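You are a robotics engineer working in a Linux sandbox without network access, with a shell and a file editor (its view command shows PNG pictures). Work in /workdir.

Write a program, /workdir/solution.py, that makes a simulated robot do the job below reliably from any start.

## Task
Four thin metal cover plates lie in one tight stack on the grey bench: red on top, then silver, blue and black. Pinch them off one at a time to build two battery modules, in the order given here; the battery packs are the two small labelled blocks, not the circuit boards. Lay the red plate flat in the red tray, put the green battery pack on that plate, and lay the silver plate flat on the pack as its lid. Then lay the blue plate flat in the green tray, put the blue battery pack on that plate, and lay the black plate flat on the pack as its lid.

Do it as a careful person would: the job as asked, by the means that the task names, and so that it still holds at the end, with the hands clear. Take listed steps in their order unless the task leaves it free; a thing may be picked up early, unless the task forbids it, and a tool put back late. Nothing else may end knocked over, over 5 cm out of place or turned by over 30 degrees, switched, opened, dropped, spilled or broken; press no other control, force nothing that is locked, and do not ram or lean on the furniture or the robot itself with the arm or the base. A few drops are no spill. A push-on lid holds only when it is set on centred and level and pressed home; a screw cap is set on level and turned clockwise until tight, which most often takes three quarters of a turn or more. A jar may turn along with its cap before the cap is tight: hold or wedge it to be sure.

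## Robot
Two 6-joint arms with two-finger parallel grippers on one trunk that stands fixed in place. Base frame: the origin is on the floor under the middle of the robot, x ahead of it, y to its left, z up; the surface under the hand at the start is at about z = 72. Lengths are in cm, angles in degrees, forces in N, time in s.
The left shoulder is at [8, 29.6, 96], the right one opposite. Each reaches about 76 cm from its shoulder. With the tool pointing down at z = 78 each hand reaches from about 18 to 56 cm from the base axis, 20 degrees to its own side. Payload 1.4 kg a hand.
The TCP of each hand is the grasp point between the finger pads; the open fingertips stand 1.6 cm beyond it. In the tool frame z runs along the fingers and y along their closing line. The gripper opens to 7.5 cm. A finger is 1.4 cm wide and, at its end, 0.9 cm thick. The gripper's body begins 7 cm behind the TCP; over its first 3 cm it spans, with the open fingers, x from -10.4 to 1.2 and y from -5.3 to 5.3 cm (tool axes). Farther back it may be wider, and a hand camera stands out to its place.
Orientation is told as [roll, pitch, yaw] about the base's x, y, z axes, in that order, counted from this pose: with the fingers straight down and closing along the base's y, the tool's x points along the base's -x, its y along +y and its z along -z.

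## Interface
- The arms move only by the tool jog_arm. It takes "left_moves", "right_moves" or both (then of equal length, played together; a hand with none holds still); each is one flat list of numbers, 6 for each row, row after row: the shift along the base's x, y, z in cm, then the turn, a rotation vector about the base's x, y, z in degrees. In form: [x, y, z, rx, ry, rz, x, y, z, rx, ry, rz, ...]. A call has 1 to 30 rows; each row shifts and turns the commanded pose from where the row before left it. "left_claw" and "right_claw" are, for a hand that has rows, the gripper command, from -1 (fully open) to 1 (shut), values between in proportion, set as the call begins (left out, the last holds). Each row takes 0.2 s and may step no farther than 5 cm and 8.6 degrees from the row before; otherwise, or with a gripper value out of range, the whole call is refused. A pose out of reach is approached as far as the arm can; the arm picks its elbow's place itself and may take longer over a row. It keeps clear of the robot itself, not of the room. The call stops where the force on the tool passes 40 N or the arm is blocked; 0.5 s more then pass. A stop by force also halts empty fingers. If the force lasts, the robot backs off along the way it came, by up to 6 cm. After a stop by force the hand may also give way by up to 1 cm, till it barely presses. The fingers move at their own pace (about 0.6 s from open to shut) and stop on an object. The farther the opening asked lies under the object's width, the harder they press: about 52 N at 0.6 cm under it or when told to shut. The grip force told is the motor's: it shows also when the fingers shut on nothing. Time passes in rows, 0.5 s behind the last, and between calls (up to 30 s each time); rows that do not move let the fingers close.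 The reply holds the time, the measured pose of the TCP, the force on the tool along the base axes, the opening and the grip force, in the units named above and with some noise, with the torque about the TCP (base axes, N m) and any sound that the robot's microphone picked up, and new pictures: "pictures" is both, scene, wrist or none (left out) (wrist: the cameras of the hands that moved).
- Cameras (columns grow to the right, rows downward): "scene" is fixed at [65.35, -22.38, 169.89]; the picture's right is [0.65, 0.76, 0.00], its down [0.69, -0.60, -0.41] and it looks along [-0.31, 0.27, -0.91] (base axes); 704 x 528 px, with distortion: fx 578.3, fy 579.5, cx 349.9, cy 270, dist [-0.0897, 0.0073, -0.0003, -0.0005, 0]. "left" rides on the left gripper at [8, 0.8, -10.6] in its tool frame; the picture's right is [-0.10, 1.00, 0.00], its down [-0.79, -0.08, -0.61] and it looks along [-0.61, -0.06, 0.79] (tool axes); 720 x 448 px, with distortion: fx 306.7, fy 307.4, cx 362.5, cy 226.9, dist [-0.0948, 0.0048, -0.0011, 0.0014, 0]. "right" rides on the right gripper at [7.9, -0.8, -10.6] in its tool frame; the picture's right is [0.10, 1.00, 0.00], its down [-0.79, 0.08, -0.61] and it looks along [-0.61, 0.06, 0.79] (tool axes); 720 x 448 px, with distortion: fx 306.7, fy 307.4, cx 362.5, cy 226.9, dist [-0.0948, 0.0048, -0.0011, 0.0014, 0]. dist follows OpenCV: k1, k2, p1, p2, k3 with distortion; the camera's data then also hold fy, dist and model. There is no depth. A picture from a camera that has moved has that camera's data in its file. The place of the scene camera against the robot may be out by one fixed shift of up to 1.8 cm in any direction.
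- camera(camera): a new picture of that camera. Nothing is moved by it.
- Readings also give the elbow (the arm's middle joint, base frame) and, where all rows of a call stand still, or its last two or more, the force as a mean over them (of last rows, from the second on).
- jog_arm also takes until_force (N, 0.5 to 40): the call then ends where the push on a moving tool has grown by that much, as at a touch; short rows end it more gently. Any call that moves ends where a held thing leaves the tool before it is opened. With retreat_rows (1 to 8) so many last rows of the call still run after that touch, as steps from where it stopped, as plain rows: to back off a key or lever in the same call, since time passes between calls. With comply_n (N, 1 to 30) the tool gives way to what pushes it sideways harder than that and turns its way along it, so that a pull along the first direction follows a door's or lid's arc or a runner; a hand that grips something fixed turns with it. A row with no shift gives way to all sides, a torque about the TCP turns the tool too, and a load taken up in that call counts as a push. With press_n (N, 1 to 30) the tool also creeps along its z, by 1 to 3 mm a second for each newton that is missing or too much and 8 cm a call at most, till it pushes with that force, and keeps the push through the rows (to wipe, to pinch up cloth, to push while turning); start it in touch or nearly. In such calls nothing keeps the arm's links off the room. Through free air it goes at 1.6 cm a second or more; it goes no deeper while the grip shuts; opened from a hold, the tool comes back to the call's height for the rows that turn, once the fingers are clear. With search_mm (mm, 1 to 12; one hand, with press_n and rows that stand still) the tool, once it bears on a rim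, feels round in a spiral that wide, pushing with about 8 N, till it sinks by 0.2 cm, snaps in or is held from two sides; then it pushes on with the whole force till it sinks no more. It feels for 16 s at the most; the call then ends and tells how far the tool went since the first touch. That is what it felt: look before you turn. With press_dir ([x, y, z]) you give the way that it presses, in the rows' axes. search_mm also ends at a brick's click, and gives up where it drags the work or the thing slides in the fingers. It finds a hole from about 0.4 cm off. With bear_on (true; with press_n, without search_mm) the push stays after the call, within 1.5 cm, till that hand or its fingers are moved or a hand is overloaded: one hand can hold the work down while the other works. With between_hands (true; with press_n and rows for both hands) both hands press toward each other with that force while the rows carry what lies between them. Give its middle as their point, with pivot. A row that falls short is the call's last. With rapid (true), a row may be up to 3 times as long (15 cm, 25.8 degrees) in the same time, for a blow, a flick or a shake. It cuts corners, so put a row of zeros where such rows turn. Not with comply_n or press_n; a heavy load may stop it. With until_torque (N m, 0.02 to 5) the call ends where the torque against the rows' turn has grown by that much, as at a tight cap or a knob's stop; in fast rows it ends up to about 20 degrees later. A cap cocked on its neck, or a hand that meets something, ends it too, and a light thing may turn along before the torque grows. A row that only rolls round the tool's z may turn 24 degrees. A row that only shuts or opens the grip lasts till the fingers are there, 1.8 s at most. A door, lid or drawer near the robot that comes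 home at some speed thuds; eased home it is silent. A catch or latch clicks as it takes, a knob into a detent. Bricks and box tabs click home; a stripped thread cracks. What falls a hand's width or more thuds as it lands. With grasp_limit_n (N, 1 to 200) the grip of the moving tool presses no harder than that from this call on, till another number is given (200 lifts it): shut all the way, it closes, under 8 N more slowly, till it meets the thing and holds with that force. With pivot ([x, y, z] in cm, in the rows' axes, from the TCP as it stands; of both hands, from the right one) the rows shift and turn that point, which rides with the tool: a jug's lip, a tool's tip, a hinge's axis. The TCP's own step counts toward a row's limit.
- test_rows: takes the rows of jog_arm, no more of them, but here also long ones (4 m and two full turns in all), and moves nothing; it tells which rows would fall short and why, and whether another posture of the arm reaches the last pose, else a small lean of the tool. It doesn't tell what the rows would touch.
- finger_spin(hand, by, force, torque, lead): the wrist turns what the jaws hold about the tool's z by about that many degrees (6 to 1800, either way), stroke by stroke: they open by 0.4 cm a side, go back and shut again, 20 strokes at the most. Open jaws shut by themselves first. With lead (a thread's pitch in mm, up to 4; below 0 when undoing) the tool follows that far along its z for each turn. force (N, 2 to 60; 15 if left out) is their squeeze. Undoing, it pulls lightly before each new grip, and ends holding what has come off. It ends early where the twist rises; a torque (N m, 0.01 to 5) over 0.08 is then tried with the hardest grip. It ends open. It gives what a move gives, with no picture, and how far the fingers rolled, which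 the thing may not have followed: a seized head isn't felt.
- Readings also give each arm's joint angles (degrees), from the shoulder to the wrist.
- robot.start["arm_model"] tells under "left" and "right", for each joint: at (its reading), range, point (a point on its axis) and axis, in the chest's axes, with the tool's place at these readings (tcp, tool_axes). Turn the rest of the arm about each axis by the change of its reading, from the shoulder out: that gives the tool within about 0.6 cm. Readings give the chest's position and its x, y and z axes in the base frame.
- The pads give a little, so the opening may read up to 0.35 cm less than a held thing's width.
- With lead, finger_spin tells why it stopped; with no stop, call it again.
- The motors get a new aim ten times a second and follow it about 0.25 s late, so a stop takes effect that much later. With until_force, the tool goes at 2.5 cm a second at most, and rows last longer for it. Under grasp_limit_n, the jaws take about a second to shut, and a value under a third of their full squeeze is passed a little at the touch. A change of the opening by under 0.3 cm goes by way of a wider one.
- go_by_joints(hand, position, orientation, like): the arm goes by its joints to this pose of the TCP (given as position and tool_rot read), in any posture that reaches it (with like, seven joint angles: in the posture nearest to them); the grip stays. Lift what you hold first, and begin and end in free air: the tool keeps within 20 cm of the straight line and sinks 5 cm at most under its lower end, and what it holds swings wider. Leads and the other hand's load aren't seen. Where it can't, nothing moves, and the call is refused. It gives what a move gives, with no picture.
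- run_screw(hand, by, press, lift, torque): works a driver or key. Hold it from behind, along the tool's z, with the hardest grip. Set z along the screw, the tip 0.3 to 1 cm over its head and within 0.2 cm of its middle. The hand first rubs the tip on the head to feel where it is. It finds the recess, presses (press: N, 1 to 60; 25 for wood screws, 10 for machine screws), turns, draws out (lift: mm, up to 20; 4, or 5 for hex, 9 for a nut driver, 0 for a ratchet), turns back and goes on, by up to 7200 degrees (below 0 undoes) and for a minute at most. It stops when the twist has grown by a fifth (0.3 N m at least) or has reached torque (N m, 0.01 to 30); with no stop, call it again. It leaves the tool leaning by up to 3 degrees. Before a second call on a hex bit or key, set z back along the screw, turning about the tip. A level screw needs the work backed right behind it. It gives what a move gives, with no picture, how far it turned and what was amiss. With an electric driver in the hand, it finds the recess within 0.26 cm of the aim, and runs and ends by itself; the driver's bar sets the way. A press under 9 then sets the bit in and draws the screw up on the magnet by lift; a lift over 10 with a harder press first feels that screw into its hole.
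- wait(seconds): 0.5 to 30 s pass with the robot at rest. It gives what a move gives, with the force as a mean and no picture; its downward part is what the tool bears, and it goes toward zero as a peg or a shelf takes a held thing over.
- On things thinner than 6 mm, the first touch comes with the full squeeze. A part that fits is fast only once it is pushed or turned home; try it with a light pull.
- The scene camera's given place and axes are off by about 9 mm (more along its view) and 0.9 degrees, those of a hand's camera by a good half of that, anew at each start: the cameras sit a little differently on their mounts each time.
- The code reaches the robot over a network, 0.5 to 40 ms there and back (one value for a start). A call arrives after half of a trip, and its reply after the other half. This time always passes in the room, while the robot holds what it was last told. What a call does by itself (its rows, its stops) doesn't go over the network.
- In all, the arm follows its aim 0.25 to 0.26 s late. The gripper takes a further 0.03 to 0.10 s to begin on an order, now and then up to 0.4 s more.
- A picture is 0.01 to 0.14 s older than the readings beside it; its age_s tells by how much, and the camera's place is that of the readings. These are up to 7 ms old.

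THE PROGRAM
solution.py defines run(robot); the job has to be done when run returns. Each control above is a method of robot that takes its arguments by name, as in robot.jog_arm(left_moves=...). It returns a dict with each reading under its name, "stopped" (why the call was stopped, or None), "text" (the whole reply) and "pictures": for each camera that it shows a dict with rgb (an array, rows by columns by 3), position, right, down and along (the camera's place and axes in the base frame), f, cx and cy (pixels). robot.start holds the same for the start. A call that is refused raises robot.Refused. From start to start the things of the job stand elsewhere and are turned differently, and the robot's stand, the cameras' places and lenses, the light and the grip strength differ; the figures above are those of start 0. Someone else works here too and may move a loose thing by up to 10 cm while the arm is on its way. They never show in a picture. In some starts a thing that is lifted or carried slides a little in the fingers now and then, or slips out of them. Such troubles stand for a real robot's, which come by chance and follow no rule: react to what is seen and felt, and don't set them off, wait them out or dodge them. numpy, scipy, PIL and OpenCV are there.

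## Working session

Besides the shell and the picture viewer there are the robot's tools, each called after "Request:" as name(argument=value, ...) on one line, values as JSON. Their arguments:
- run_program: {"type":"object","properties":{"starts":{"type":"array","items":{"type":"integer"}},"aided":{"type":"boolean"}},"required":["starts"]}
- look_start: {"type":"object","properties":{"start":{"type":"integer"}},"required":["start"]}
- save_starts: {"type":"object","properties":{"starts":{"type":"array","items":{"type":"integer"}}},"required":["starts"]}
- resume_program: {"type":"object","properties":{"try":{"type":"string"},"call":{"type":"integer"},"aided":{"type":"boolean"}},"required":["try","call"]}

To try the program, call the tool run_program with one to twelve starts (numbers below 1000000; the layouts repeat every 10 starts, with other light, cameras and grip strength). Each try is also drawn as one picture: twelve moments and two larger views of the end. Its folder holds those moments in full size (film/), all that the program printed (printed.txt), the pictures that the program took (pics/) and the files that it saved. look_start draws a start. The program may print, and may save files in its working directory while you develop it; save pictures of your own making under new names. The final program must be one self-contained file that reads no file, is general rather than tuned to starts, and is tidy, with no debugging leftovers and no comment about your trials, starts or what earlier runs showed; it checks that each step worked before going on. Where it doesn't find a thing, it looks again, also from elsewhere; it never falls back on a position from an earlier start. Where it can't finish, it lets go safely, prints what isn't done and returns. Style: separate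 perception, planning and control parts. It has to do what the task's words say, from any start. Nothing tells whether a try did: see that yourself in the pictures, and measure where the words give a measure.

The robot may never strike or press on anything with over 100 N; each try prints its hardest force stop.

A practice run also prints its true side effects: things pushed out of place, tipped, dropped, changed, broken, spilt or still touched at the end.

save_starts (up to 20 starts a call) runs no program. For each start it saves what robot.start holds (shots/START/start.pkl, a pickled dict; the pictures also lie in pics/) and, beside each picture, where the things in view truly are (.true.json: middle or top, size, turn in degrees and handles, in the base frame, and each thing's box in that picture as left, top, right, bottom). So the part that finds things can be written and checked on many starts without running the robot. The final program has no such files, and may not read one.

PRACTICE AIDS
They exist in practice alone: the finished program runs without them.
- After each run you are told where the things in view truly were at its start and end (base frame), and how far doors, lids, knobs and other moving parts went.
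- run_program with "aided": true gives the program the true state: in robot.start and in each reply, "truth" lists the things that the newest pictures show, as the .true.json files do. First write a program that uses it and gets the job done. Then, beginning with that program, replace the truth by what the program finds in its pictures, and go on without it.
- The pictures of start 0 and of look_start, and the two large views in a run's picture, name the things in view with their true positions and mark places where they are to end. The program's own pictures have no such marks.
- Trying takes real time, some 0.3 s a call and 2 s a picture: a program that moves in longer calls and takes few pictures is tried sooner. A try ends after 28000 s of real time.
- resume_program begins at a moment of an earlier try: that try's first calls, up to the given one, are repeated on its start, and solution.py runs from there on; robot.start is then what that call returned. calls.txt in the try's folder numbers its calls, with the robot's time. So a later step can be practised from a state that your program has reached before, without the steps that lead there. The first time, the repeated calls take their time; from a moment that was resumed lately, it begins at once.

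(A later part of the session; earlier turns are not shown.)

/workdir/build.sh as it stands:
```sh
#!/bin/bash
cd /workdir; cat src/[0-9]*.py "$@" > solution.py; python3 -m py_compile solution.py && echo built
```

Request:
run_program(starts=[230,231,232,233,234,235,236,237,238,239], aided=true)

```text
start 230: the program ran to its end; ended at 566 s after 313 calls; force stops 0; side effects: none; picture: runs/041_start230/film.png
truly, at the start (base frame, cm): aluminium plate middle [44.0, -27.0, 72.7], turned -90.0 degrees; red rework tray middle [46.4, 4.5, 73.2], turned 173.0 degrees; battery pack middle [43.0, 22.5, 73.1], turned -158.0 degrees; aluminium plate middle [44.0, -27.0, 72.5], turned -90.0 degrees; aluminium plate middle [44.0, -27.0, 72.3], turned -90.0 degrees; green pass tray middle [42.0, -13.0, 73.2], turned 0.0 degrees; battery pack middle [56.1, 25.4, 73.1], turned -132.0 degrees; aluminium plate middle [44.0, -27.0, 72.1], turned -90.0 degrees; inspect button middle [65.0, 37.0, 78.7], slid to -0.0 (shut 0.0, open 0.4); engrave button middle [65.0, 45.0, 78.7], slid to -0.0 (shut 0.0, open 0.4); reset button middle [73.0, 34.5, 78.7], slid to -0.0 (shut 0.0, open 0.4)
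truly, at the end (base frame, cm): aluminium plate middle [44.5, 4.5, 72.5], turned -67.0 degrees; red rework tray middle [46.2, 4.4, 73.2], turned 173.0 degrees; aluminium plate middle [44.5, 4.6, 74.9], turned -67.0 degrees; aluminium plate middle [42.4, -12.8, 72.5], turned -90.0 degrees; green pass tray middle [42.3, -13.0, 73.2], turned 0.0 degrees; battery pack middle [42.4, -13.0, 73.7], turned 180.0 degrees; aluminium plate middle [42.1, -12.7, 74.9], turned -89.0 degrees; engrave button middle [65.0, 45.0, 78.7], slid to -0.0 (shut 0.0, open 0.4); main switch middle [65.0, 55.0, 79.1], turned to 0.0 degrees (shut 0.0, open 90.0); inspect button middle [65.0, 37.0, 78.7], slid to -0.0 (shut 0.0, open 0.4); circuit board middle [58.0, -27.0, 72.9], turned -86.0 degrees; tester lid clamp middle [67.1, -61.8, 81.7], turned to 90.0 degrees (shut 0.0, open 90.0); hex key middle [65.5, -31.0, 72.2], turned -85.0 degrees; tester lid middle [72.8, -52.0, 80.0], turned to -0.0 degrees (shut 0.0, open 100.0)
truly, parts that move: inspect button slides from 0 (shut) to 4 (open) mm: -0 at the start, -0 to -0 on the way, -0 at the end; engrave button slides from 0 (shut) to 4 (open) mm: -0 at the start, -0 to -0 on the way, -0 at the end; reset button slides from 0 (shut) to 4 (open) mm: -0 at the start, -0 to -0 on the way, -0 at the end; main switch turns from 0 (shut) to 90 (open) degrees: 0 at the start, 0 to 0 on the way, 0 at the end; flash button slides from 0 (shut) to 4 (open) mm: -0 at the start, -0 to -0 on the way, -0 at the end; test button slides from 0 (shut) to 4 (open) mm: -0 at the start, -0 to -0 on the way, -0 at the end; tester lid clamp turns from 0 (shut) to 90 (open) degrees: 90 at the start, 90 to 90 on the way, 90 at the end; kitchen scale tare button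 slides from 0 (shut) to 2 (open) mm: -0 at the start, -0 to -0 on the way, -0 at the end
the left arm stopped: stopped in row 9 (left hand): the held thing left the tool; the commanded pose is now the measured one
the right arm stopped: stopped in row 8 (right hand): the held thing left the tool; the commanded pose is now the measured one
end n313 t566 cpu 70

start 231: the program ran to its end; ended at 419 s after 236 calls; force stops 0; side effects: none; picture: runs/041_start231/film.png
truly, at the start (base frame, cm): aluminium plate middle [44.0, -27.0, 72.7], turned -90.0 degrees; red rework tray middle [33.6, 4.8, 73.2], turned -2.0 degrees; battery pack middle [47.9, 22.4, 73.1], turned 20.0 degrees; aluminium plate middle [44.0, -27.0, 72.5], turned -90.0 degrees; aluminium plate middle [44.0, -27.0, 72.3], turned -90.0 degrees; green pass tray middle [42.0, -13.0, 73.2], turned 0.0 degrees; battery pack middle [53.3, 5.0, 73.1], turned 2.0 degrees; aluminium plate middle [44.0, -27.0, 72.1], turned -90.0 degrees; flash button middle [59.2, -49.0, 77.2], slid to -0.0 (shut 0.0, open 0.4); test button middle [59.2, -44.0, 77.2], slid to -0.0 (shut 0.0, open 0.4); inspect button middle [65.0, 37.0, 78.7], slid to -0.0 (shut 0.0, open 0.4); reset button middle [73.0, 34.5, 78.7], slid to -0.0 (shut 0.0, open 0.4); engrave button middle [65.0, 45.0, 78.7], slid to -0.0 (shut 0.0, open 0.4); circuit board middle [58.0, -27.0, 72.9], turned -86.0 degrees; tester lid middle [72.8, -52.0, 80.0], turned to -0.0 degrees (shut 0.0, open 100.0); hex key middle [65.5, -31.0, 72.2], turned -85.0 degrees
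truly, at the end (base frame, cm): aluminium plate middle [33.3, 5.1, 72.5], turned -92.0 degrees; red rework tray middle [33.6, 4.8, 73.2], turned -2.0 degrees; battery pack middle [33.1, 4.9, 73.7], turned -3.0 degrees; aluminium plate middle [32.8, 5.2, 74.9], turned -93.0 degrees; aluminium plate middle [39.8, -12.7, 72.5], turned -90.0 degrees; green pass tray middle [41.9, -13.1, 73.2], turned 0.0 degrees; battery pack middle [39.5, -12.9, 73.7], turned 0.0 degrees; aluminium plate middle [39.4, -12.5, 74.9], turned -90.0 degrees; flash button middle [59.2, -49.0, 77.2], slid to -0.0 (shut 0.0, open 0.4); test button middle [59.2, -44.0, 77.2], slid to -0.0 (shut 0.0, open 0.4); engrave button middle [65.0, 45.0, 78.7], slid to -0.0 (shut 0.0, open 0.4); main switch middle [65.0, 55.0, 79.1], turned to 0.0 degrees (shut 0.0, open 90.0); circuit board middle [58.0, -27.0, 72.9], turned -86.0 degrees; inspect button middle [65.0, 37.0, 78.7], slid to -0.0 (shut 0.0, open 0.4); tester lid clamp middle [67.1, -61.8, 81.7], turned to 90.0 degrees (shut 0.0, open 90.0); hex key middle [65.5, -31.0, 72.2], turned -85.0 degrees
truly, parts that move: flash button slides from 0 (shut) to 4 (open) mm: -0 at the start, -0 to -0 on the way, -0 at the end; test button slides from 0 (shut) to 4 (open) mm: -0 at the start, -0 to -0 on the way, -0 at the end; inspect button slides from 0 (shut) to 4 (open) mm: -0 at the start, -0 to -0 on the way, -0 at the end; reset button slides from 0 (shut) to 4 (open) mm: -0 at the start, -0 to -0 on the way, -0 at the end; engrave button slides from 0 (shut) to 4 (open) mm: -0 at the start, -0 to -0 on the way, -0 at the end; tester lid turns from 0 (shut) to 100 (open) degrees: -0 at the start, -0 to -0 on the way, -0 at the end; main switch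 turns from 0 (shut) to 90 (open) degrees: 0 at the start, 0 to 0 on the way, 0 at the end; tester lid clamp turns from 0 (shut) to 90 (open) degrees: 90 at the start, 90 to 90 on the way, 90 at the end
end n236 t419 cpu 51

start 232: the program ran to its end; ended at 885 s after 407 calls; force stops 0; side effects: none; picture: runs/041_start232/film.png
truly, at the start (base frame, cm): aluminium plate middle [49.0, -27.0, 72.7], turned -90.0 degrees; red rework tray middle [42.8, 13.1, 73.2], turned 45.0 degrees; battery pack middle [42.9, 29.4, 73.1], turned 86.0 degrees; aluminium plate middle [49.0, -27.0, 72.5], turned -90.0 degrees; aluminium plate middle [49.0, -27.0, 72.3], turned -90.0 degrees; green pass tray middle [47.0, -13.0, 73.2], turned 0.0 degrees; battery pack middle [65.0, 20.9, 73.1], turned -110.0 degrees; aluminium plate middle [49.0, -27.0, 72.1], turned -90.0 degrees; test button middle [64.2, -44.0, 77.2], slid to -0.0 (shut 0.0, open 0.4); inspect button middle [70.0, 37.0, 78.7], slid to -0.0 (shut 0.0, open 0.4); flash button middle [64.2, -49.0, 77.2], slid to -0.0 (shut 0.0, open 0.4)
truly, at the end (base frame, cm): aluminium plate middle [40.1, 10.0, 72.5], turned -60.0 degrees; red rework tray middle [42.8, 13.1, 73.2], turned 45.0 degrees; aluminium plate middle [39.9, 9.8, 74.9], turned -60.0 degrees; aluminium plate middle [53.7, -13.4, 72.5], turned -91.0 degrees; green pass tray middle [55.7, -13.5, 73.2], turned -1.0 degrees; battery pack middle [53.8, -13.2, 73.7], turned 179.0 degrees; aluminium plate middle [54.1, -13.4, 74.9], turned -91.0 degrees; flash button middle [64.2, -49.0, 77.2], slid to -0.0 (shut 0.0, open 0.4); test button middle [64.2, -44.0, 77.2], slid to -0.0 (shut 0.0, open 0.4); engrave button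 middle [70.0, 45.0, 78.7], slid to -0.0 (shut 0.0, open 0.4); main switch middle [70.0, 55.0, 79.1], turned to 0.0 degrees (shut 0.0, open 90.0); inspect button middle [70.0, 37.0, 78.7], slid to -0.0 (shut 0.0, open 0.4); circuit board middle [63.0, -27.0, 72.9], turned -86.0 degrees; tester lid clamp middle [72.1, -61.8, 81.7], turned to 90.0 degrees (shut 0.0, open 90.0)
truly, parts that move: test button slides from 0 (shut) to 4 (open) mm: -0 at the start, -0 to -0 on the way, -0 at the end; inspect button slides from 0 (shut) to 4 (open) mm: -0 at the start, -0 to -0 on the way, -0 at the end; flash button slides from 0 (shut) to 4 (open) mm: -0 at the start, -0 to -0 on the way, -0 at the end; engrave button slides from 0 (shut) to 4 (open) mm: -0 at the start, -0 to -0 on the way, -0 at the end; main switch turns from 0 (shut) to 90 (open) degrees: 0 at the start, 0 to 0 on the way, 0 at the end; reset button slides from 0 (shut) to 4 (open) mm: -0 at the start, -0 to -0 on the way, -0 at the end; kitchen scale tare button slides from 0 (shut) to 2 (open) mm: -0 at the start, -0 to -0 on the way, -0 at the end; tester lid turns from 0 (shut) to 100 (open) degrees: -0 at the start, -0 to -0 on the way, -0 at the end
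the right arm stopped: stopped in row 11 (right hand): the held thing left the tool; the commanded pose is now the measured one
DRAG the red plate n66 [52.14 -9.13 73.65] tilt 19 to [50.73 -9.65 73.6 ]
the right hand does not settle
the right hand does not settle
DRAG the red plate n107 [50.55 -9.43 73.63] tilt 18 to [ 53.83 -10.62  73.46]
the right arm stopped: stopped in row 2 (right hand): the held thing left the tool; the commanded pose is now the measured one
ASIDE the blue pack True
the left arm stopped: stopped in row 9 (left hand): the held thing left the tool; the commanded pose is now the measured one
DRAG the blue pack n297 [63.59 21.18 72.  ] tilt 0 to [58.89 19.47 72.  ]
ASIDE the blue pack True
end n407 t885 cpu 186

start 233: the program ran to its end; ended at 637 s after 348 calls; force stops 0; side effects: none; picture: runs/041_start233/film.png
truly, at the start (base frame, cm): aluminium plate middle [44.0, -22.0, 72.7], turned -90.0 degrees; red rework tray middle [32.7, 10.6, 73.2], turned 174.0 degrees; battery pack middle [29.0, 31.6, 73.1], turned 121.0 degrees; aluminium plate middle [44.0, -22.0, 72.5], turned -90.0 degrees; aluminium plate middle [44.0, -22.0, 72.3], turned -90.0 degrees; green pass tray middle [41.4, -6.1, 73.2], turned -178.0 degrees; battery pack middle [57.9, 16.7, 73.1], turned -116.0 degrees; aluminium plate middle [44.0, -22.0, 72.1], turned -90.0 degrees; circuit board middle [58.0, -22.0, 72.9], turned -86.0 degrees; hex key middle [65.5, -26.0, 72.2], turned -85.0 degrees; test button middle [59.2, -39.0, 77.2], slid to -0.0 (shut 0.0, open 0.4); flash button middle [59.2, -44.0, 77.2], slid to -0.0 (shut 0.0, open 0.4); inspect button middle [65.0, 42.0, 78.7], slid to -0.0 (shut 0.0, open 0.4)
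truly, at the end (base frame, cm): aluminium plate middle [32.6, 10.3, 72.5], turned -35.0 degrees; red rework tray middle [32.7, 10.6, 73.2], turned 174.0 degrees; aluminium plate middle [32.5, 10.5, 74.9], turned -36.0 degrees; aluminium plate middle [41.5, -6.4, 72.5], turned -87.0 degrees; green pass tray middle [41.4, -6.1, 73.2], turned -178.0 degrees; battery pack middle [41.4, -6.4, 73.7], turned -177.0 degrees; aluminium plate middle [41.4, -6.6, 74.9], turned -86.0 degrees; flash button middle [59.2, -44.0, 77.2], slid to -0.0 (shut 0.0, open 0.4); test button middle [59.2, -39.0, 77.2], slid to -0.0 (shut 0.0, open 0.4); engrave button middle [65.0, 50.0, 78.7], slid to -0.0 (shut 0.0, open 0.4); inspect button middle [65.0, 42.0, 78.7], slid to -0.0 (shut 0.0, open 0.4); main switch middle [65.0, 60.0, 79.1], turned to 0.0 degrees (shut 0.0, open 90.0); tester lid clamp middle [67.1, -56.8, 81.7], turned to 90.0 degrees (shut 0.0, open 90.0); circuit board middle [58.0, -22.0, 72.9], turned -86.0 degrees; tester lid middle [72.8, -47.0, 80.0], turned to -0.0 degrees (shut 0.0, open 100.0); reset button middle [73.0, 39.5, 78.7], slid to -0.0 (shut 0.0, open 0.4)
truly, parts that move: test button slides from 0 (shut) to 4 (open) mm: -0 at the start, -0 to -0 on the way, -0 at the end; flash button slides from 0 (shut) to 4 (open) mm: -0 at the start, -0 to -0 on the way, -0 at the end; inspect button slides from 0 (shut) to 4 (open) mm: -0 at the start, -0 to -0 on the way, -0 at the end; engrave button slides from 0 (shut) to 4 (open) mm: -0 at the start, -0 to -0 on the way, -0 at the end; main switch turns from 0 (shut) to 90 (open) degrees: 0 at the start, 0 to 0 on the way, 0 at the end; reset button slides from 0 (shut) to 4 (open) mm: -0 at the start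, -0 to -0 on the way, -0 at the end; tester lid clamp turns from 0 (shut) to 90 (open) degrees: 90 at the start, 90 to 90 on the way, 90 at the end; tester lid turns from 0 (shut) to 100 (open) degrees: -0 at the start, -0 to -0 on the way, -0 at the end
the right hand does not settle
the left arm stopped: stopped in row 10 (left hand): the held thing left the tool; the commanded pose is now the measured one
end n348 t637 cpu 84

start 234: the program ran to its end; ended at 541 s after 284 calls; force stops 0; side effects: none; picture: runs/041_start234/film.png
truly, at the start (base frame, cm): aluminium plate middle [44.0, -27.0, 72.7], turned -90.0 degrees; red rework tray middle [36.7, 6.7, 73.2], turned 98.0 degrees; battery pack middle [45.4, 34.8, 73.1], turned -132.0 degrees; aluminium plate middle [44.0, -27.0, 72.5], turned -90.0 degrees; aluminium plate middle [44.0, -27.0, 72.3], turned -90.0 degrees; green pass tray middle [42.0, -13.0, 73.2], turned 0.0 degrees; battery pack middle [52.5, 16.1, 73.1], turned 24.0 degrees; aluminium plate middle [44.0, -27.0, 72.1], turned -90.0 degrees; inspect button middle [65.0, 37.0, 78.7], slid to -0.0 (shut 0.0, open 0.4); engrave button middle [65.0, 45.0, 78.7], slid to -0.0 (shut 0.0, open 0.4)
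truly, at the end (base frame, cm): aluminium plate middle [36.4, 8.7, 72.5], turned -84.0 degrees; red rework tray middle [36.7, 6.7, 73.2], turned 98.0 degrees; battery pack middle [36.3, 8.6, 73.7], turned -174.0 degrees; aluminium plate middle [36.2, 9.1, 74.9], turned -84.0 degrees; aluminium plate middle [42.1, -12.6, 72.5], turned -91.0 degrees; green pass tray middle [42.3, -13.0, 73.2], turned 0.0 degrees; battery pack middle [42.0, -12.9, 73.7], turned 0.0 degrees; aluminium plate middle [41.6, -12.8, 74.9], turned -91.0 degrees; flash button middle [59.2, -49.0, 77.2], slid to -0.0 (shut 0.0, open 0.4); test button middle [59.2, -44.0, 77.2], slid to -0.0 (shut 0.0, open 0.4); engrave button middle [65.0, 45.0, 78.7], slid to -0.0 (shut 0.0, open 0.4); main switch middle [65.0, 55.0, 79.1], turned to 0.0 degrees (shut 0.0, open 90.0); circuit board middle [58.0, -27.0, 72.9], turned -86.0 degrees; inspect button middle [65.0, 37.0, 78.7], slid to -0.0 (shut 0.0, open 0.4); tester lid clamp middle [67.1, -61.8, 81.7], turned to 90.0 degrees (shut 0.0, open 90.0); hex key middle [65.5, -31.0, 72.2], turned -85.0 degrees
truly, parts that move: inspect button slides from 0 (shut) to 4 (open) mm: -0 at the start, -0 to -0 on the way, -0 at the end; engrave button slides from 0 (shut) to 4 (open) mm: -0 at the start, -0 to -0 on the way, -0 at the end; main switch turns from 0 (shut) to 90 (open) degrees: 0 at the start, 0 to 0 on the way, 0 at the end; flash button slides from 0 (shut) to 4 (open) mm: -0 at the start, -0 to -0 on the way, -0 at the end; test button slides from 0 (shut) to 4 (open) mm: -0 at the start, -0 to -0 on the way, -0 at the end; tester lid clamp turns from 0 (shut) to 90 (open) degrees: 90 at the start, 90 to 90 on the way, 90 at the end;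 tester lid turns from 0 (shut) to 100 (open) degrees: -0 at the start, -0 to -0 on the way, -0 at the end; kitchen scale tare button slides from 0 (shut) to 2 (open) mm: -0 at the start, -0 to -0 on the way, -0 at the end
the right arm stopped: stopped in row 4 (right hand): the held thing left the tool; the commanded pose is now the measured one
the right arm stopped: stopped in row 21 (right hand): the held thing left the tool; the commanded pose is now the measured one
end n284 t541 cpu 90

start 235: the program ran to its end; ended at 482 s after 262 calls; force stops 0; side effects: none; picture: runs/041_start235/film.png
truly, at the start (base frame, cm): aluminium plate middle [44.0, -27.0, 72.7], turned -90.0 degrees; red rework tray middle [36.2, 2.9, 73.2], turned 1.0 degrees; battery pack middle [33.4, 20.8, 73.1], turned 143.0 degrees; aluminium plate middle [44.0, -27.0, 72.5], turned -90.0 degrees; aluminium plate middle [44.0, -27.0, 72.3], turned -90.0 degrees; green pass tray middle [42.0, -13.0, 73.2], turned 0.0 degrees; battery pack middle [50.4, 22.6, 73.1], turned -68.0 degrees; aluminium plate middle [44.0, -27.0, 72.1], turned -90.0 degrees; inspect button middle [65.0, 37.0, 78.7], slid to -0.0 (shut 0.0, open 0.4); circuit board middle [58.0, -27.0, 72.9], turned -86.0 degrees; engrave button middle [65.0, 45.0, 78.7], slid to -0.0 (shut 0.0, open 0.4); reset button middle [73.0, 34.5, 78.7], slid to -0.0 (shut 0.0, open 0.4)
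truly, at the end (base frame, cm): aluminium plate middle [37.6, 2.6, 72.5], turned 0.0 degrees; red rework tray middle [36.2, 2.9, 73.2], turned 1.0 degrees; aluminium plate middle [37.7, 3.1, 74.9], turned -1.0 degrees; aluminium plate middle [42.2, -12.8, 72.5], turned -91.0 degrees; green pass tray middle [42.4, -13.0, 73.2], turned 0.0 degrees; battery pack middle [42.1, -12.8, 73.7], turned 180.0 degrees; aluminium plate middle [41.9, -12.7, 74.9], turned -91.0 degrees; engrave button middle [65.0, 45.0, 78.7], slid to -0.0 (shut 0.0, open 0.4); main switch middle [65.0, 55.0, 79.1], turned to 0.0 degrees (shut 0.0, open 90.0); inspect button middle [65.0, 37.0, 78.7], slid to -0.0 (shut 0.0, open 0.4); circuit board middle [58.0, -27.0, 72.9], turned -86.0 degrees; tester lid clamp middle [67.1, -61.8, 81.7], turned to 90.0 degrees (shut 0.0, open 90.0); hex key middle [65.5, -31.0, 72.2], turned -85.0 degrees; tester lid middle [72.8, -52.0, 80.0], turned to -0.0 degrees (shut 0.0, open 100.0)
truly, parts that move: inspect button slides from 0 (shut) to 4 (open) mm: -0 at the start, -0 to -0 on the way, -0 at the end; engrave button slides from 0 (shut) to 4 (open) mm: -0 at the start, -0 to -0 on the way, -0 at the end; reset button slides from 0 (shut) to 4 (open) mm: -0 at the start, -0 to -0 on the way, -0 at the end; main switch turns from 0 (shut) to 90 (open) degrees: 0 at the start, 0 to 0 on the way, 0 at the end; flash button slides from 0 (shut) to 4 (open) mm: -0 at the start, -0 to -0 on the way, -0 at the end; test button slides from 0 (shut) to 4 (open) mm: -0 at the start, -0 to -0 on the way, -0 at the end; tester lid clamp turns from 0 (shut) to 90 (open) degrees: 90 at the start, 90 to 90 on the way, 90 at the end; tester lid turns from 0 (shut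) to 100 (open) degrees: -0 at the start, -0 to -0 on the way, -0 at the end
the right arm stopped: stopped in row 11 (right hand): the held thing left the tool; the commanded pose is now the measured one
the right arm stopped: stopped in row 5 (right hand): the held thing left the tool; the commanded pose is now the measured one
end n262 t482 cpu 62

start 236: the program ran to its end; ended at 479 s after 242 calls; force stops 0; side effects: none; picture: runs/041_start236/film.png
truly, at the start (base frame, cm): aluminium plate middle [44.0, -27.0, 72.7], turned -90.0 degrees; red rework tray middle [43.3, 8.1, 73.2], turned 19.0 degrees; battery pack middle [33.9, 29.2, 73.1], turned 43.0 degrees; aluminium plate middle [44.0, -27.0, 72.5], turned -90.0 degrees; aluminium plate middle [44.0, -27.0, 72.3], turned -90.0 degrees; green pass tray middle [47.2, -12.3, 73.2], turned -4.0 degrees; battery pack middle [60.3, 13.8, 73.1], turned -31.0 degrees; aluminium plate middle [44.0, -27.0, 72.1], turned -90.0 degrees; circuit board middle [58.0, -27.0, 72.9], turned -86.0 degrees; hex key middle [65.5, -31.0, 72.2], turned -85.0 degrees; test button middle [59.2, -44.0, 77.2], slid to -0.0 (shut 0.0, open 0.4); flash button middle [59.2, -49.0, 77.2], slid to -0.0 (shut 0.0, open 0.4)
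truly, at the end (base frame, cm): aluminium plate middle [41.5, 7.4, 72.5], turned -56.0 degrees; red rework tray middle [43.1, 8.0, 73.2], turned 19.0 degrees; aluminium plate middle [41.3, 7.2, 74.9], turned -57.0 degrees; aluminium plate middle [45.3, -12.0, 72.5], turned -5.0 degrees; green pass tray middle [47.2, -12.1, 73.2], turned -4.0 degrees; battery pack middle [45.0, -11.8, 73.7], turned -94.0 degrees; aluminium plate middle [44.9, -11.7, 74.9], turned -4.0 degrees; flash button middle [59.2, -49.0, 77.2], slid to -0.0 (shut 0.0, open 0.4); test button middle [59.2, -44.0, 77.2], slid to -0.0 (shut 0.0, open 0.4); engrave button middle [65.0, 45.0, 78.7], slid to -0.0 (shut 0.0, open 0.4); inspect button middle [65.0, 37.0, 78.7], slid to -0.0 (shut 0.0, open 0.4); circuit board middle [58.0, -27.0, 72.9], turned -86.0 degrees; tester lid clamp middle [67.1, -61.8, 81.7], turned to 90.0 degrees (shut 0.0, open 90.0); hex key middle [65.5, -31.0, 72.2], turned -85.0 degrees
truly, parts that move: test button slides from 0 (shut) to 4 (open) mm: -0 at the start, -0 to -0 on the way, -0 at the end; flash button slides from 0 (shut) to 4 (open) mm: -0 at the start, -0 to -0 on the way, -0 at the end; engrave button slides from 0 (shut) to 4 (open) mm: -0 at the start, -0 to -0 on the way, -0 at the end; main switch turns from 0 (shut) to 90 (open) degrees: 0 at the start, 0 to 0 on the way, 0 at the end; inspect button slides from 0 (shut) to 4 (open) mm: -0 at the start, -0 to -0 on the way, -0 at the end; tester lid clamp turns from 0 (shut) to 90 (open) degrees: 90 at the start, 90 to 90 on the way, 90 at the end; kitchen scale tare button slides from 0 (shut) to 2 (open) mm: -0 at the start, -0 to -0 on the way, -0 at the end; reset button slides from 0 (shut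) to 4 (open) mm: -0 at the start, -0 to -0 on the way, -0 at the end
end n242 t479 cpu 78

start 237: the program ran to its end; ended at 575 s after 315 calls; force stops 0; side effects: none; picture: runs/041_start237/film.png
truly, at the start (base frame, cm): aluminium plate middle [44.0, -22.0, 72.7], turned -90.0 degrees; red rework tray middle [42.0, 7.0, 73.2], turned 0.0 degrees; battery pack middle [34.2, 20.5, 73.1], turned 45.0 degrees; aluminium plate middle [44.0, -22.0, 72.5], turned -90.0 degrees; aluminium plate middle [44.0, -22.0, 72.3], turned -90.0 degrees; green pass tray middle [42.0, -8.0, 73.2], turned 0.0 degrees; battery pack middle [50.3, 25.2, 73.1], turned -169.0 degrees; aluminium plate middle [44.0, -22.0, 72.1], turned -90.0 degrees; flash button middle [59.2, -44.0, 77.2], slid to -0.0 (shut 0.0, open 0.4); test button middle [59.2, -39.0, 77.2], slid to -0.0 (shut 0.0, open 0.4); tester lid clamp middle [67.1, -56.8, 81.7], turned to 90.0 degrees (shut 0.0, open 90.0); tester lid middle [72.8, -47.0, 80.0], turned to -0.0 degrees (shut 0.0, open 100.0); circuit board middle [58.0, -22.0, 72.9], turned -86.0 degrees; sprung pin bed middle [73.0, -47.0, 76.8], slid to -0.0 (shut 0.0, open 0.1); hex key middle [65.5, -26.0, 72.2], turned -85.0 degrees
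truly, at the end (base frame, cm): aluminium plate middle [41.8, 7.2, 72.5], turned -30.0 degrees; red rework tray middle [42.0, 7.0, 73.2], turned 0.0 degrees; battery pack middle [41.8, 7.3, 73.7], turned 61.0 degrees; aluminium plate middle [41.6, 7.5, 74.9], turned -29.0 degrees; aluminium plate middle [39.9, -7.8, 72.5], turned -90.0 degrees; green pass tray middle [42.0, -8.0, 73.2], turned 0.0 degrees; battery pack middle [39.8, -8.1, 73.7], turned -180.0 degrees; aluminium plate middle [39.5, -7.9, 74.9], turned -89.0 degrees; engrave button middle [65.0, 50.0, 78.7], slid to -0.0 (shut 0.0, open 0.4); inspect button middle [65.0, 42.0, 78.7], slid to -0.0 (shut 0.0, open 0.4); main switch middle [65.0, 60.0, 79.1], turned to 0.0 degrees (shut 0.0, open 90.0); tester lid clamp middle [67.1, -56.8, 81.7], turned to 90.0 degrees (shut 0.0, open 90.0); circuit board middle [58.0, -22.0, 72.9], turned -86.0 degrees
truly, parts that move: flash button slides from 0 (shut) to 4 (open) mm: -0 at the start, -0 to -0 on the way, -0 at the end; test button slides from 0 (shut) to 4 (open) mm: -0 at the start, -0 to -0 on the way, -0 at the end; tester lid clamp turns from 0 (shut) to 90 (open) degrees: 90 at the start, 90 to 90 on the way, 90 at the end; tester lid turns from 0 (shut) to 100 (open) degrees: -0 at the start, -0 to -0 on the way, -0 at the end; sprung pin bed slides from 0 (shut) to 1 (open) mm: -0 at the start, -0 to -0 on the way, -0 at the end; engrave button slides from 0 (shut) to 4 (open) mm: -0 at the start, -0 to -0 on the way, -0 at the end; inspect button slides from 0 (shut) to 4 (open) mm: -0 at the start, -0 to -0 on the way, -0 at the end; main switch turns from 0 (shut) to 90 (open) degrees: 0 at the start, 0 to 0 on the way, 0 at the end
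the left hand lost its load
the right arm stopped: stopped in row 5 (right hand): the held thing left the tool; the commanded pose is now the measured one
end n315 t574 cpu 67

start 238: the program ran to its end; ended at 509 s after 257 calls; force stops 0; side effects: none; picture: runs/041_start238/film.png
truly, at the start (base frame, cm): aluminium plate middle [44.0, -22.0, 72.7], turned -90.0 degrees; red rework tray middle [36.1, 9.8, 73.2], turned -171.0 degrees; battery pack middle [31.6, 26.1, 73.1], turned 63.0 degrees; aluminium plate middle [44.0, -22.0, 72.5], turned -90.0 degrees; aluminium plate middle [44.0, -22.0, 72.3], turned -90.0 degrees; green pass tray middle [46.3, -7.8, 73.2], turned 174.0 degrees; battery pack middle [53.2, 30.1, 73.1], turned -35.0 degrees; aluminium plate middle [44.0, -22.0, 72.1], turned -90.0 degrees; circuit board middle [58.0, -22.0, 72.9], turned -86.0 degrees; hex key middle [65.5, -26.0, 72.2], turned -85.0 degrees; test button middle [59.2, -39.0, 77.2], slid to -0.0 (shut 0.0, open 0.4); inspect button middle [65.0, 42.0, 78.7], slid to -0.0 (shut 0.0, open 0.4); flash button middle [59.2, -44.0, 77.2], slid to -0.0 (shut 0.0, open 0.4)
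truly, at the end (base frame, cm): aluminium plate middle [36.3, 9.5, 72.5], turned -36.0 degrees; red rework tray middle [36.0, 9.6, 73.2], turned -171.0 degrees; aluminium plate middle [35.9, 9.8, 74.9], turned -36.0 degrees; aluminium plate middle [46.6, -8.1, 72.5], turned -6.0 degrees; green pass tray middle [46.3, -8.0, 73.2], turned 174.0 degrees; battery pack middle [46.3, -8.1, 73.7], turned -96.0 degrees; aluminium plate middle [46.4, -8.2, 74.9], turned -6.0 degrees; flash button middle [59.2, -44.0, 77.2], slid to -0.0 (shut 0.0, open 0.4); test button middle [59.2, -39.0, 77.2], slid to -0.0 (shut 0.0, open 0.4); engrave button middle [65.0, 50.0, 78.7], slid to -0.0 (shut 0.0, open 0.4); inspect button middle [65.0, 42.0, 78.7], slid to -0.0 (shut 0.0, open 0.4); main switch middle [65.0, 60.0, 79.1], turned to 0.0 degrees (shut 0.0, open 90.0); tester lid clamp middle [67.1, -56.8, 81.7], turned to 90.0 degrees (shut 0.0, open 90.0); circuit board middle [58.0, -22.0, 72.9], turned -86.0 degrees; tester lid middle [72.8, -47.0, 80.0], turned to -0.0 degrees (shut 0.0, open 100.0); hex key middle [65.5, -26.0, 72.2], turned -85.0 degrees
truly, parts that move: test button slides from 0 (shut) to 4 (open) mm: -0 at the start, -0 to -0 on the way, -0 at the end; inspect button slides from 0 (shut) to 4 (open) mm: -0 at the start, -0 to -0 on the way, -0 at the end; flash button slides from 0 (shut) to 4 (open) mm: -0 at the start, -0 to -0 on the way, -0 at the end; engrave button slides from 0 (shut) to 4 (open) mm: -0 at the start, -0 to -0 on the way, -0 at the end; main switch turns from 0 (shut) to 90 (open) degrees: 0 at the start, 0 to 0 on the way, 0 at the end; tester lid clamp turns from 0 (shut) to 90 (open) degrees: 90 at the start, 90 to 90 on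 the way, 90 at the end; tester lid turns from 0 (shut) to 100 (open) degrees: -0 at the start, -0 to -0 on the way, -0 at the end; kitchen scale tare button slides from 0 (shut) to 2 (open) mm: -0 at the start, -0 to -0 on the way, -0 at the end
the green pack is not where it was
end n257 t509 cpu 90

start 239: the program ran to its end; ended at 482 s after 263 calls; force stops 0; side effects: none; picture: runs/041_start239/film.png
truly, at the start (base frame, cm): aluminium plate middle [44.0, -27.0, 72.7], turned -90.0 degrees; red rework tray middle [35.9, 5.1, 73.2], turned -179.0 degrees; battery pack middle [39.3, 19.9, 73.1], turned 152.0 degrees; aluminium plate middle [44.0, -27.0, 72.5], turned -90.0 degrees; aluminium plate middle [44.0, -27.0, 72.3], turned -90.0 degrees; green pass tray middle [36.6, -12.0, 73.2], turned 15.0 degrees; battery pack middle [62.1, 17.0, 73.1], turned 180.0 degrees; aluminium plate middle [44.0, -27.0, 72.1], turned -90.0 degrees; flash button middle [59.2, -49.0, 77.2], slid to -0.0 (shut 0.0, open 0.4); test button middle [59.2, -44.0, 77.2], slid to -0.0 (shut 0.0, open 0.4); tester lid clamp middle [67.1, -61.8, 81.7], turned to 90.0 degrees (shut 0.0, open 90.0); circuit board middle [58.0, -27.0, 72.9], turned -86.0 degrees; tester lid middle [72.8, -52.0, 80.0], turned to -0.0 degrees (shut 0.0, open 100.0); hex key middle [65.5, -31.0, 72.2], turned -85.0 degrees; sprung pin bed middle [73.0, -52.0, 76.8], slid to -0.0 (shut 0.0, open 0.1)
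truly, at the end (base frame, cm): aluminium plate middle [36.2, 5.1, 72.5], turned 1.0 degrees; red rework tray middle [35.9, 5.1, 73.2], turned -179.0 degrees; aluminium plate middle [35.8, 5.1, 74.9], turned 1.0 degrees; aluminium plate middle [34.6, -12.5, 72.5], turned -135.0 degrees; green pass tray middle [36.8, -12.2, 73.2], turned 15.0 degrees; battery pack middle [34.8, -13.0, 73.7], turned 135.0 degrees; aluminium plate middle [34.6, -13.0, 74.9], turned -135.0 degrees; flash button middle [59.2, -49.0, 77.2], slid to -0.0 (shut 0.0, open 0.4); engrave button middle [65.0, 45.0, 78.7], slid to -0.0 (shut 0.0, open 0.4); main switch middle [65.0, 55.0, 79.1], turned to 0.0 degrees (shut 0.0, open 90.0); inspect button middle [65.0, 37.0, 78.7], slid to -0.0 (shut 0.0, open 0.4); circuit board middle [58.0, -27.0, 72.9], turned -86.0 degrees; tester lid clamp middle [67.1, -61.8, 81.7], turned to 90.0 degrees (shut 0.0, open 90.0); hex key middle [65.5, -31.0, 72.2], turned -85.0 degrees; tester lid middle [72.8, -52.0, 80.0], turned to -0.0 degrees (shut 0.0, open 100.0)
truly, parts that move: flash button slides from 0 (shut) to 4 (open) mm: -0 at the start, -0 to -0 on the way, -0 at the end; test button slides from 0 (shut) to 4 (open) mm: -0 at the start, -0 to -0 on the way, -0 at the end; tester lid clamp turns from 0 (shut) to 90 (open) degrees: 90 at the start, 90 to 90 on the way, 90 at the end; tester lid turns from 0 (shut) to 100 (open) degrees: -0 at the start, -0 to -0 on the way, -0 at the end; sprung pin bed slides from 0 (shut) to 1 (open) mm: -0 at the start, -0 to -0 on the way, -0 at the end; engrave button slides from 0 (shut) to 4 (open) mm: -0 at the start, -0 to -0 on the way, -0 at the end; main switch turns from 0 (shut) to 90 (open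) degrees: 0 at the start, 0 to 0 on the way, 0 at the end; inspect button slides from 0 (shut) to 4 (open) mm: -0 at the start, -0 to -0 on the way, -0 at the end
DRAG the blue pack n175 [61.67 16.94 72.  ] tilt 0 to [56.67 16.94 72.  ]
end n263 t482 cpu 73
```

```bash
cd /workdir; ./build.sh; cp solution.py bak/solution_042.py; awk 'length>120{print FILENAME": "FNR": "length}' solution.py; python3 -m pyflakes solution.py 2>&1 | head; wc -l solution.py
```

```text
built
python3.13: No module named pyflakes
1978 solution.py
```

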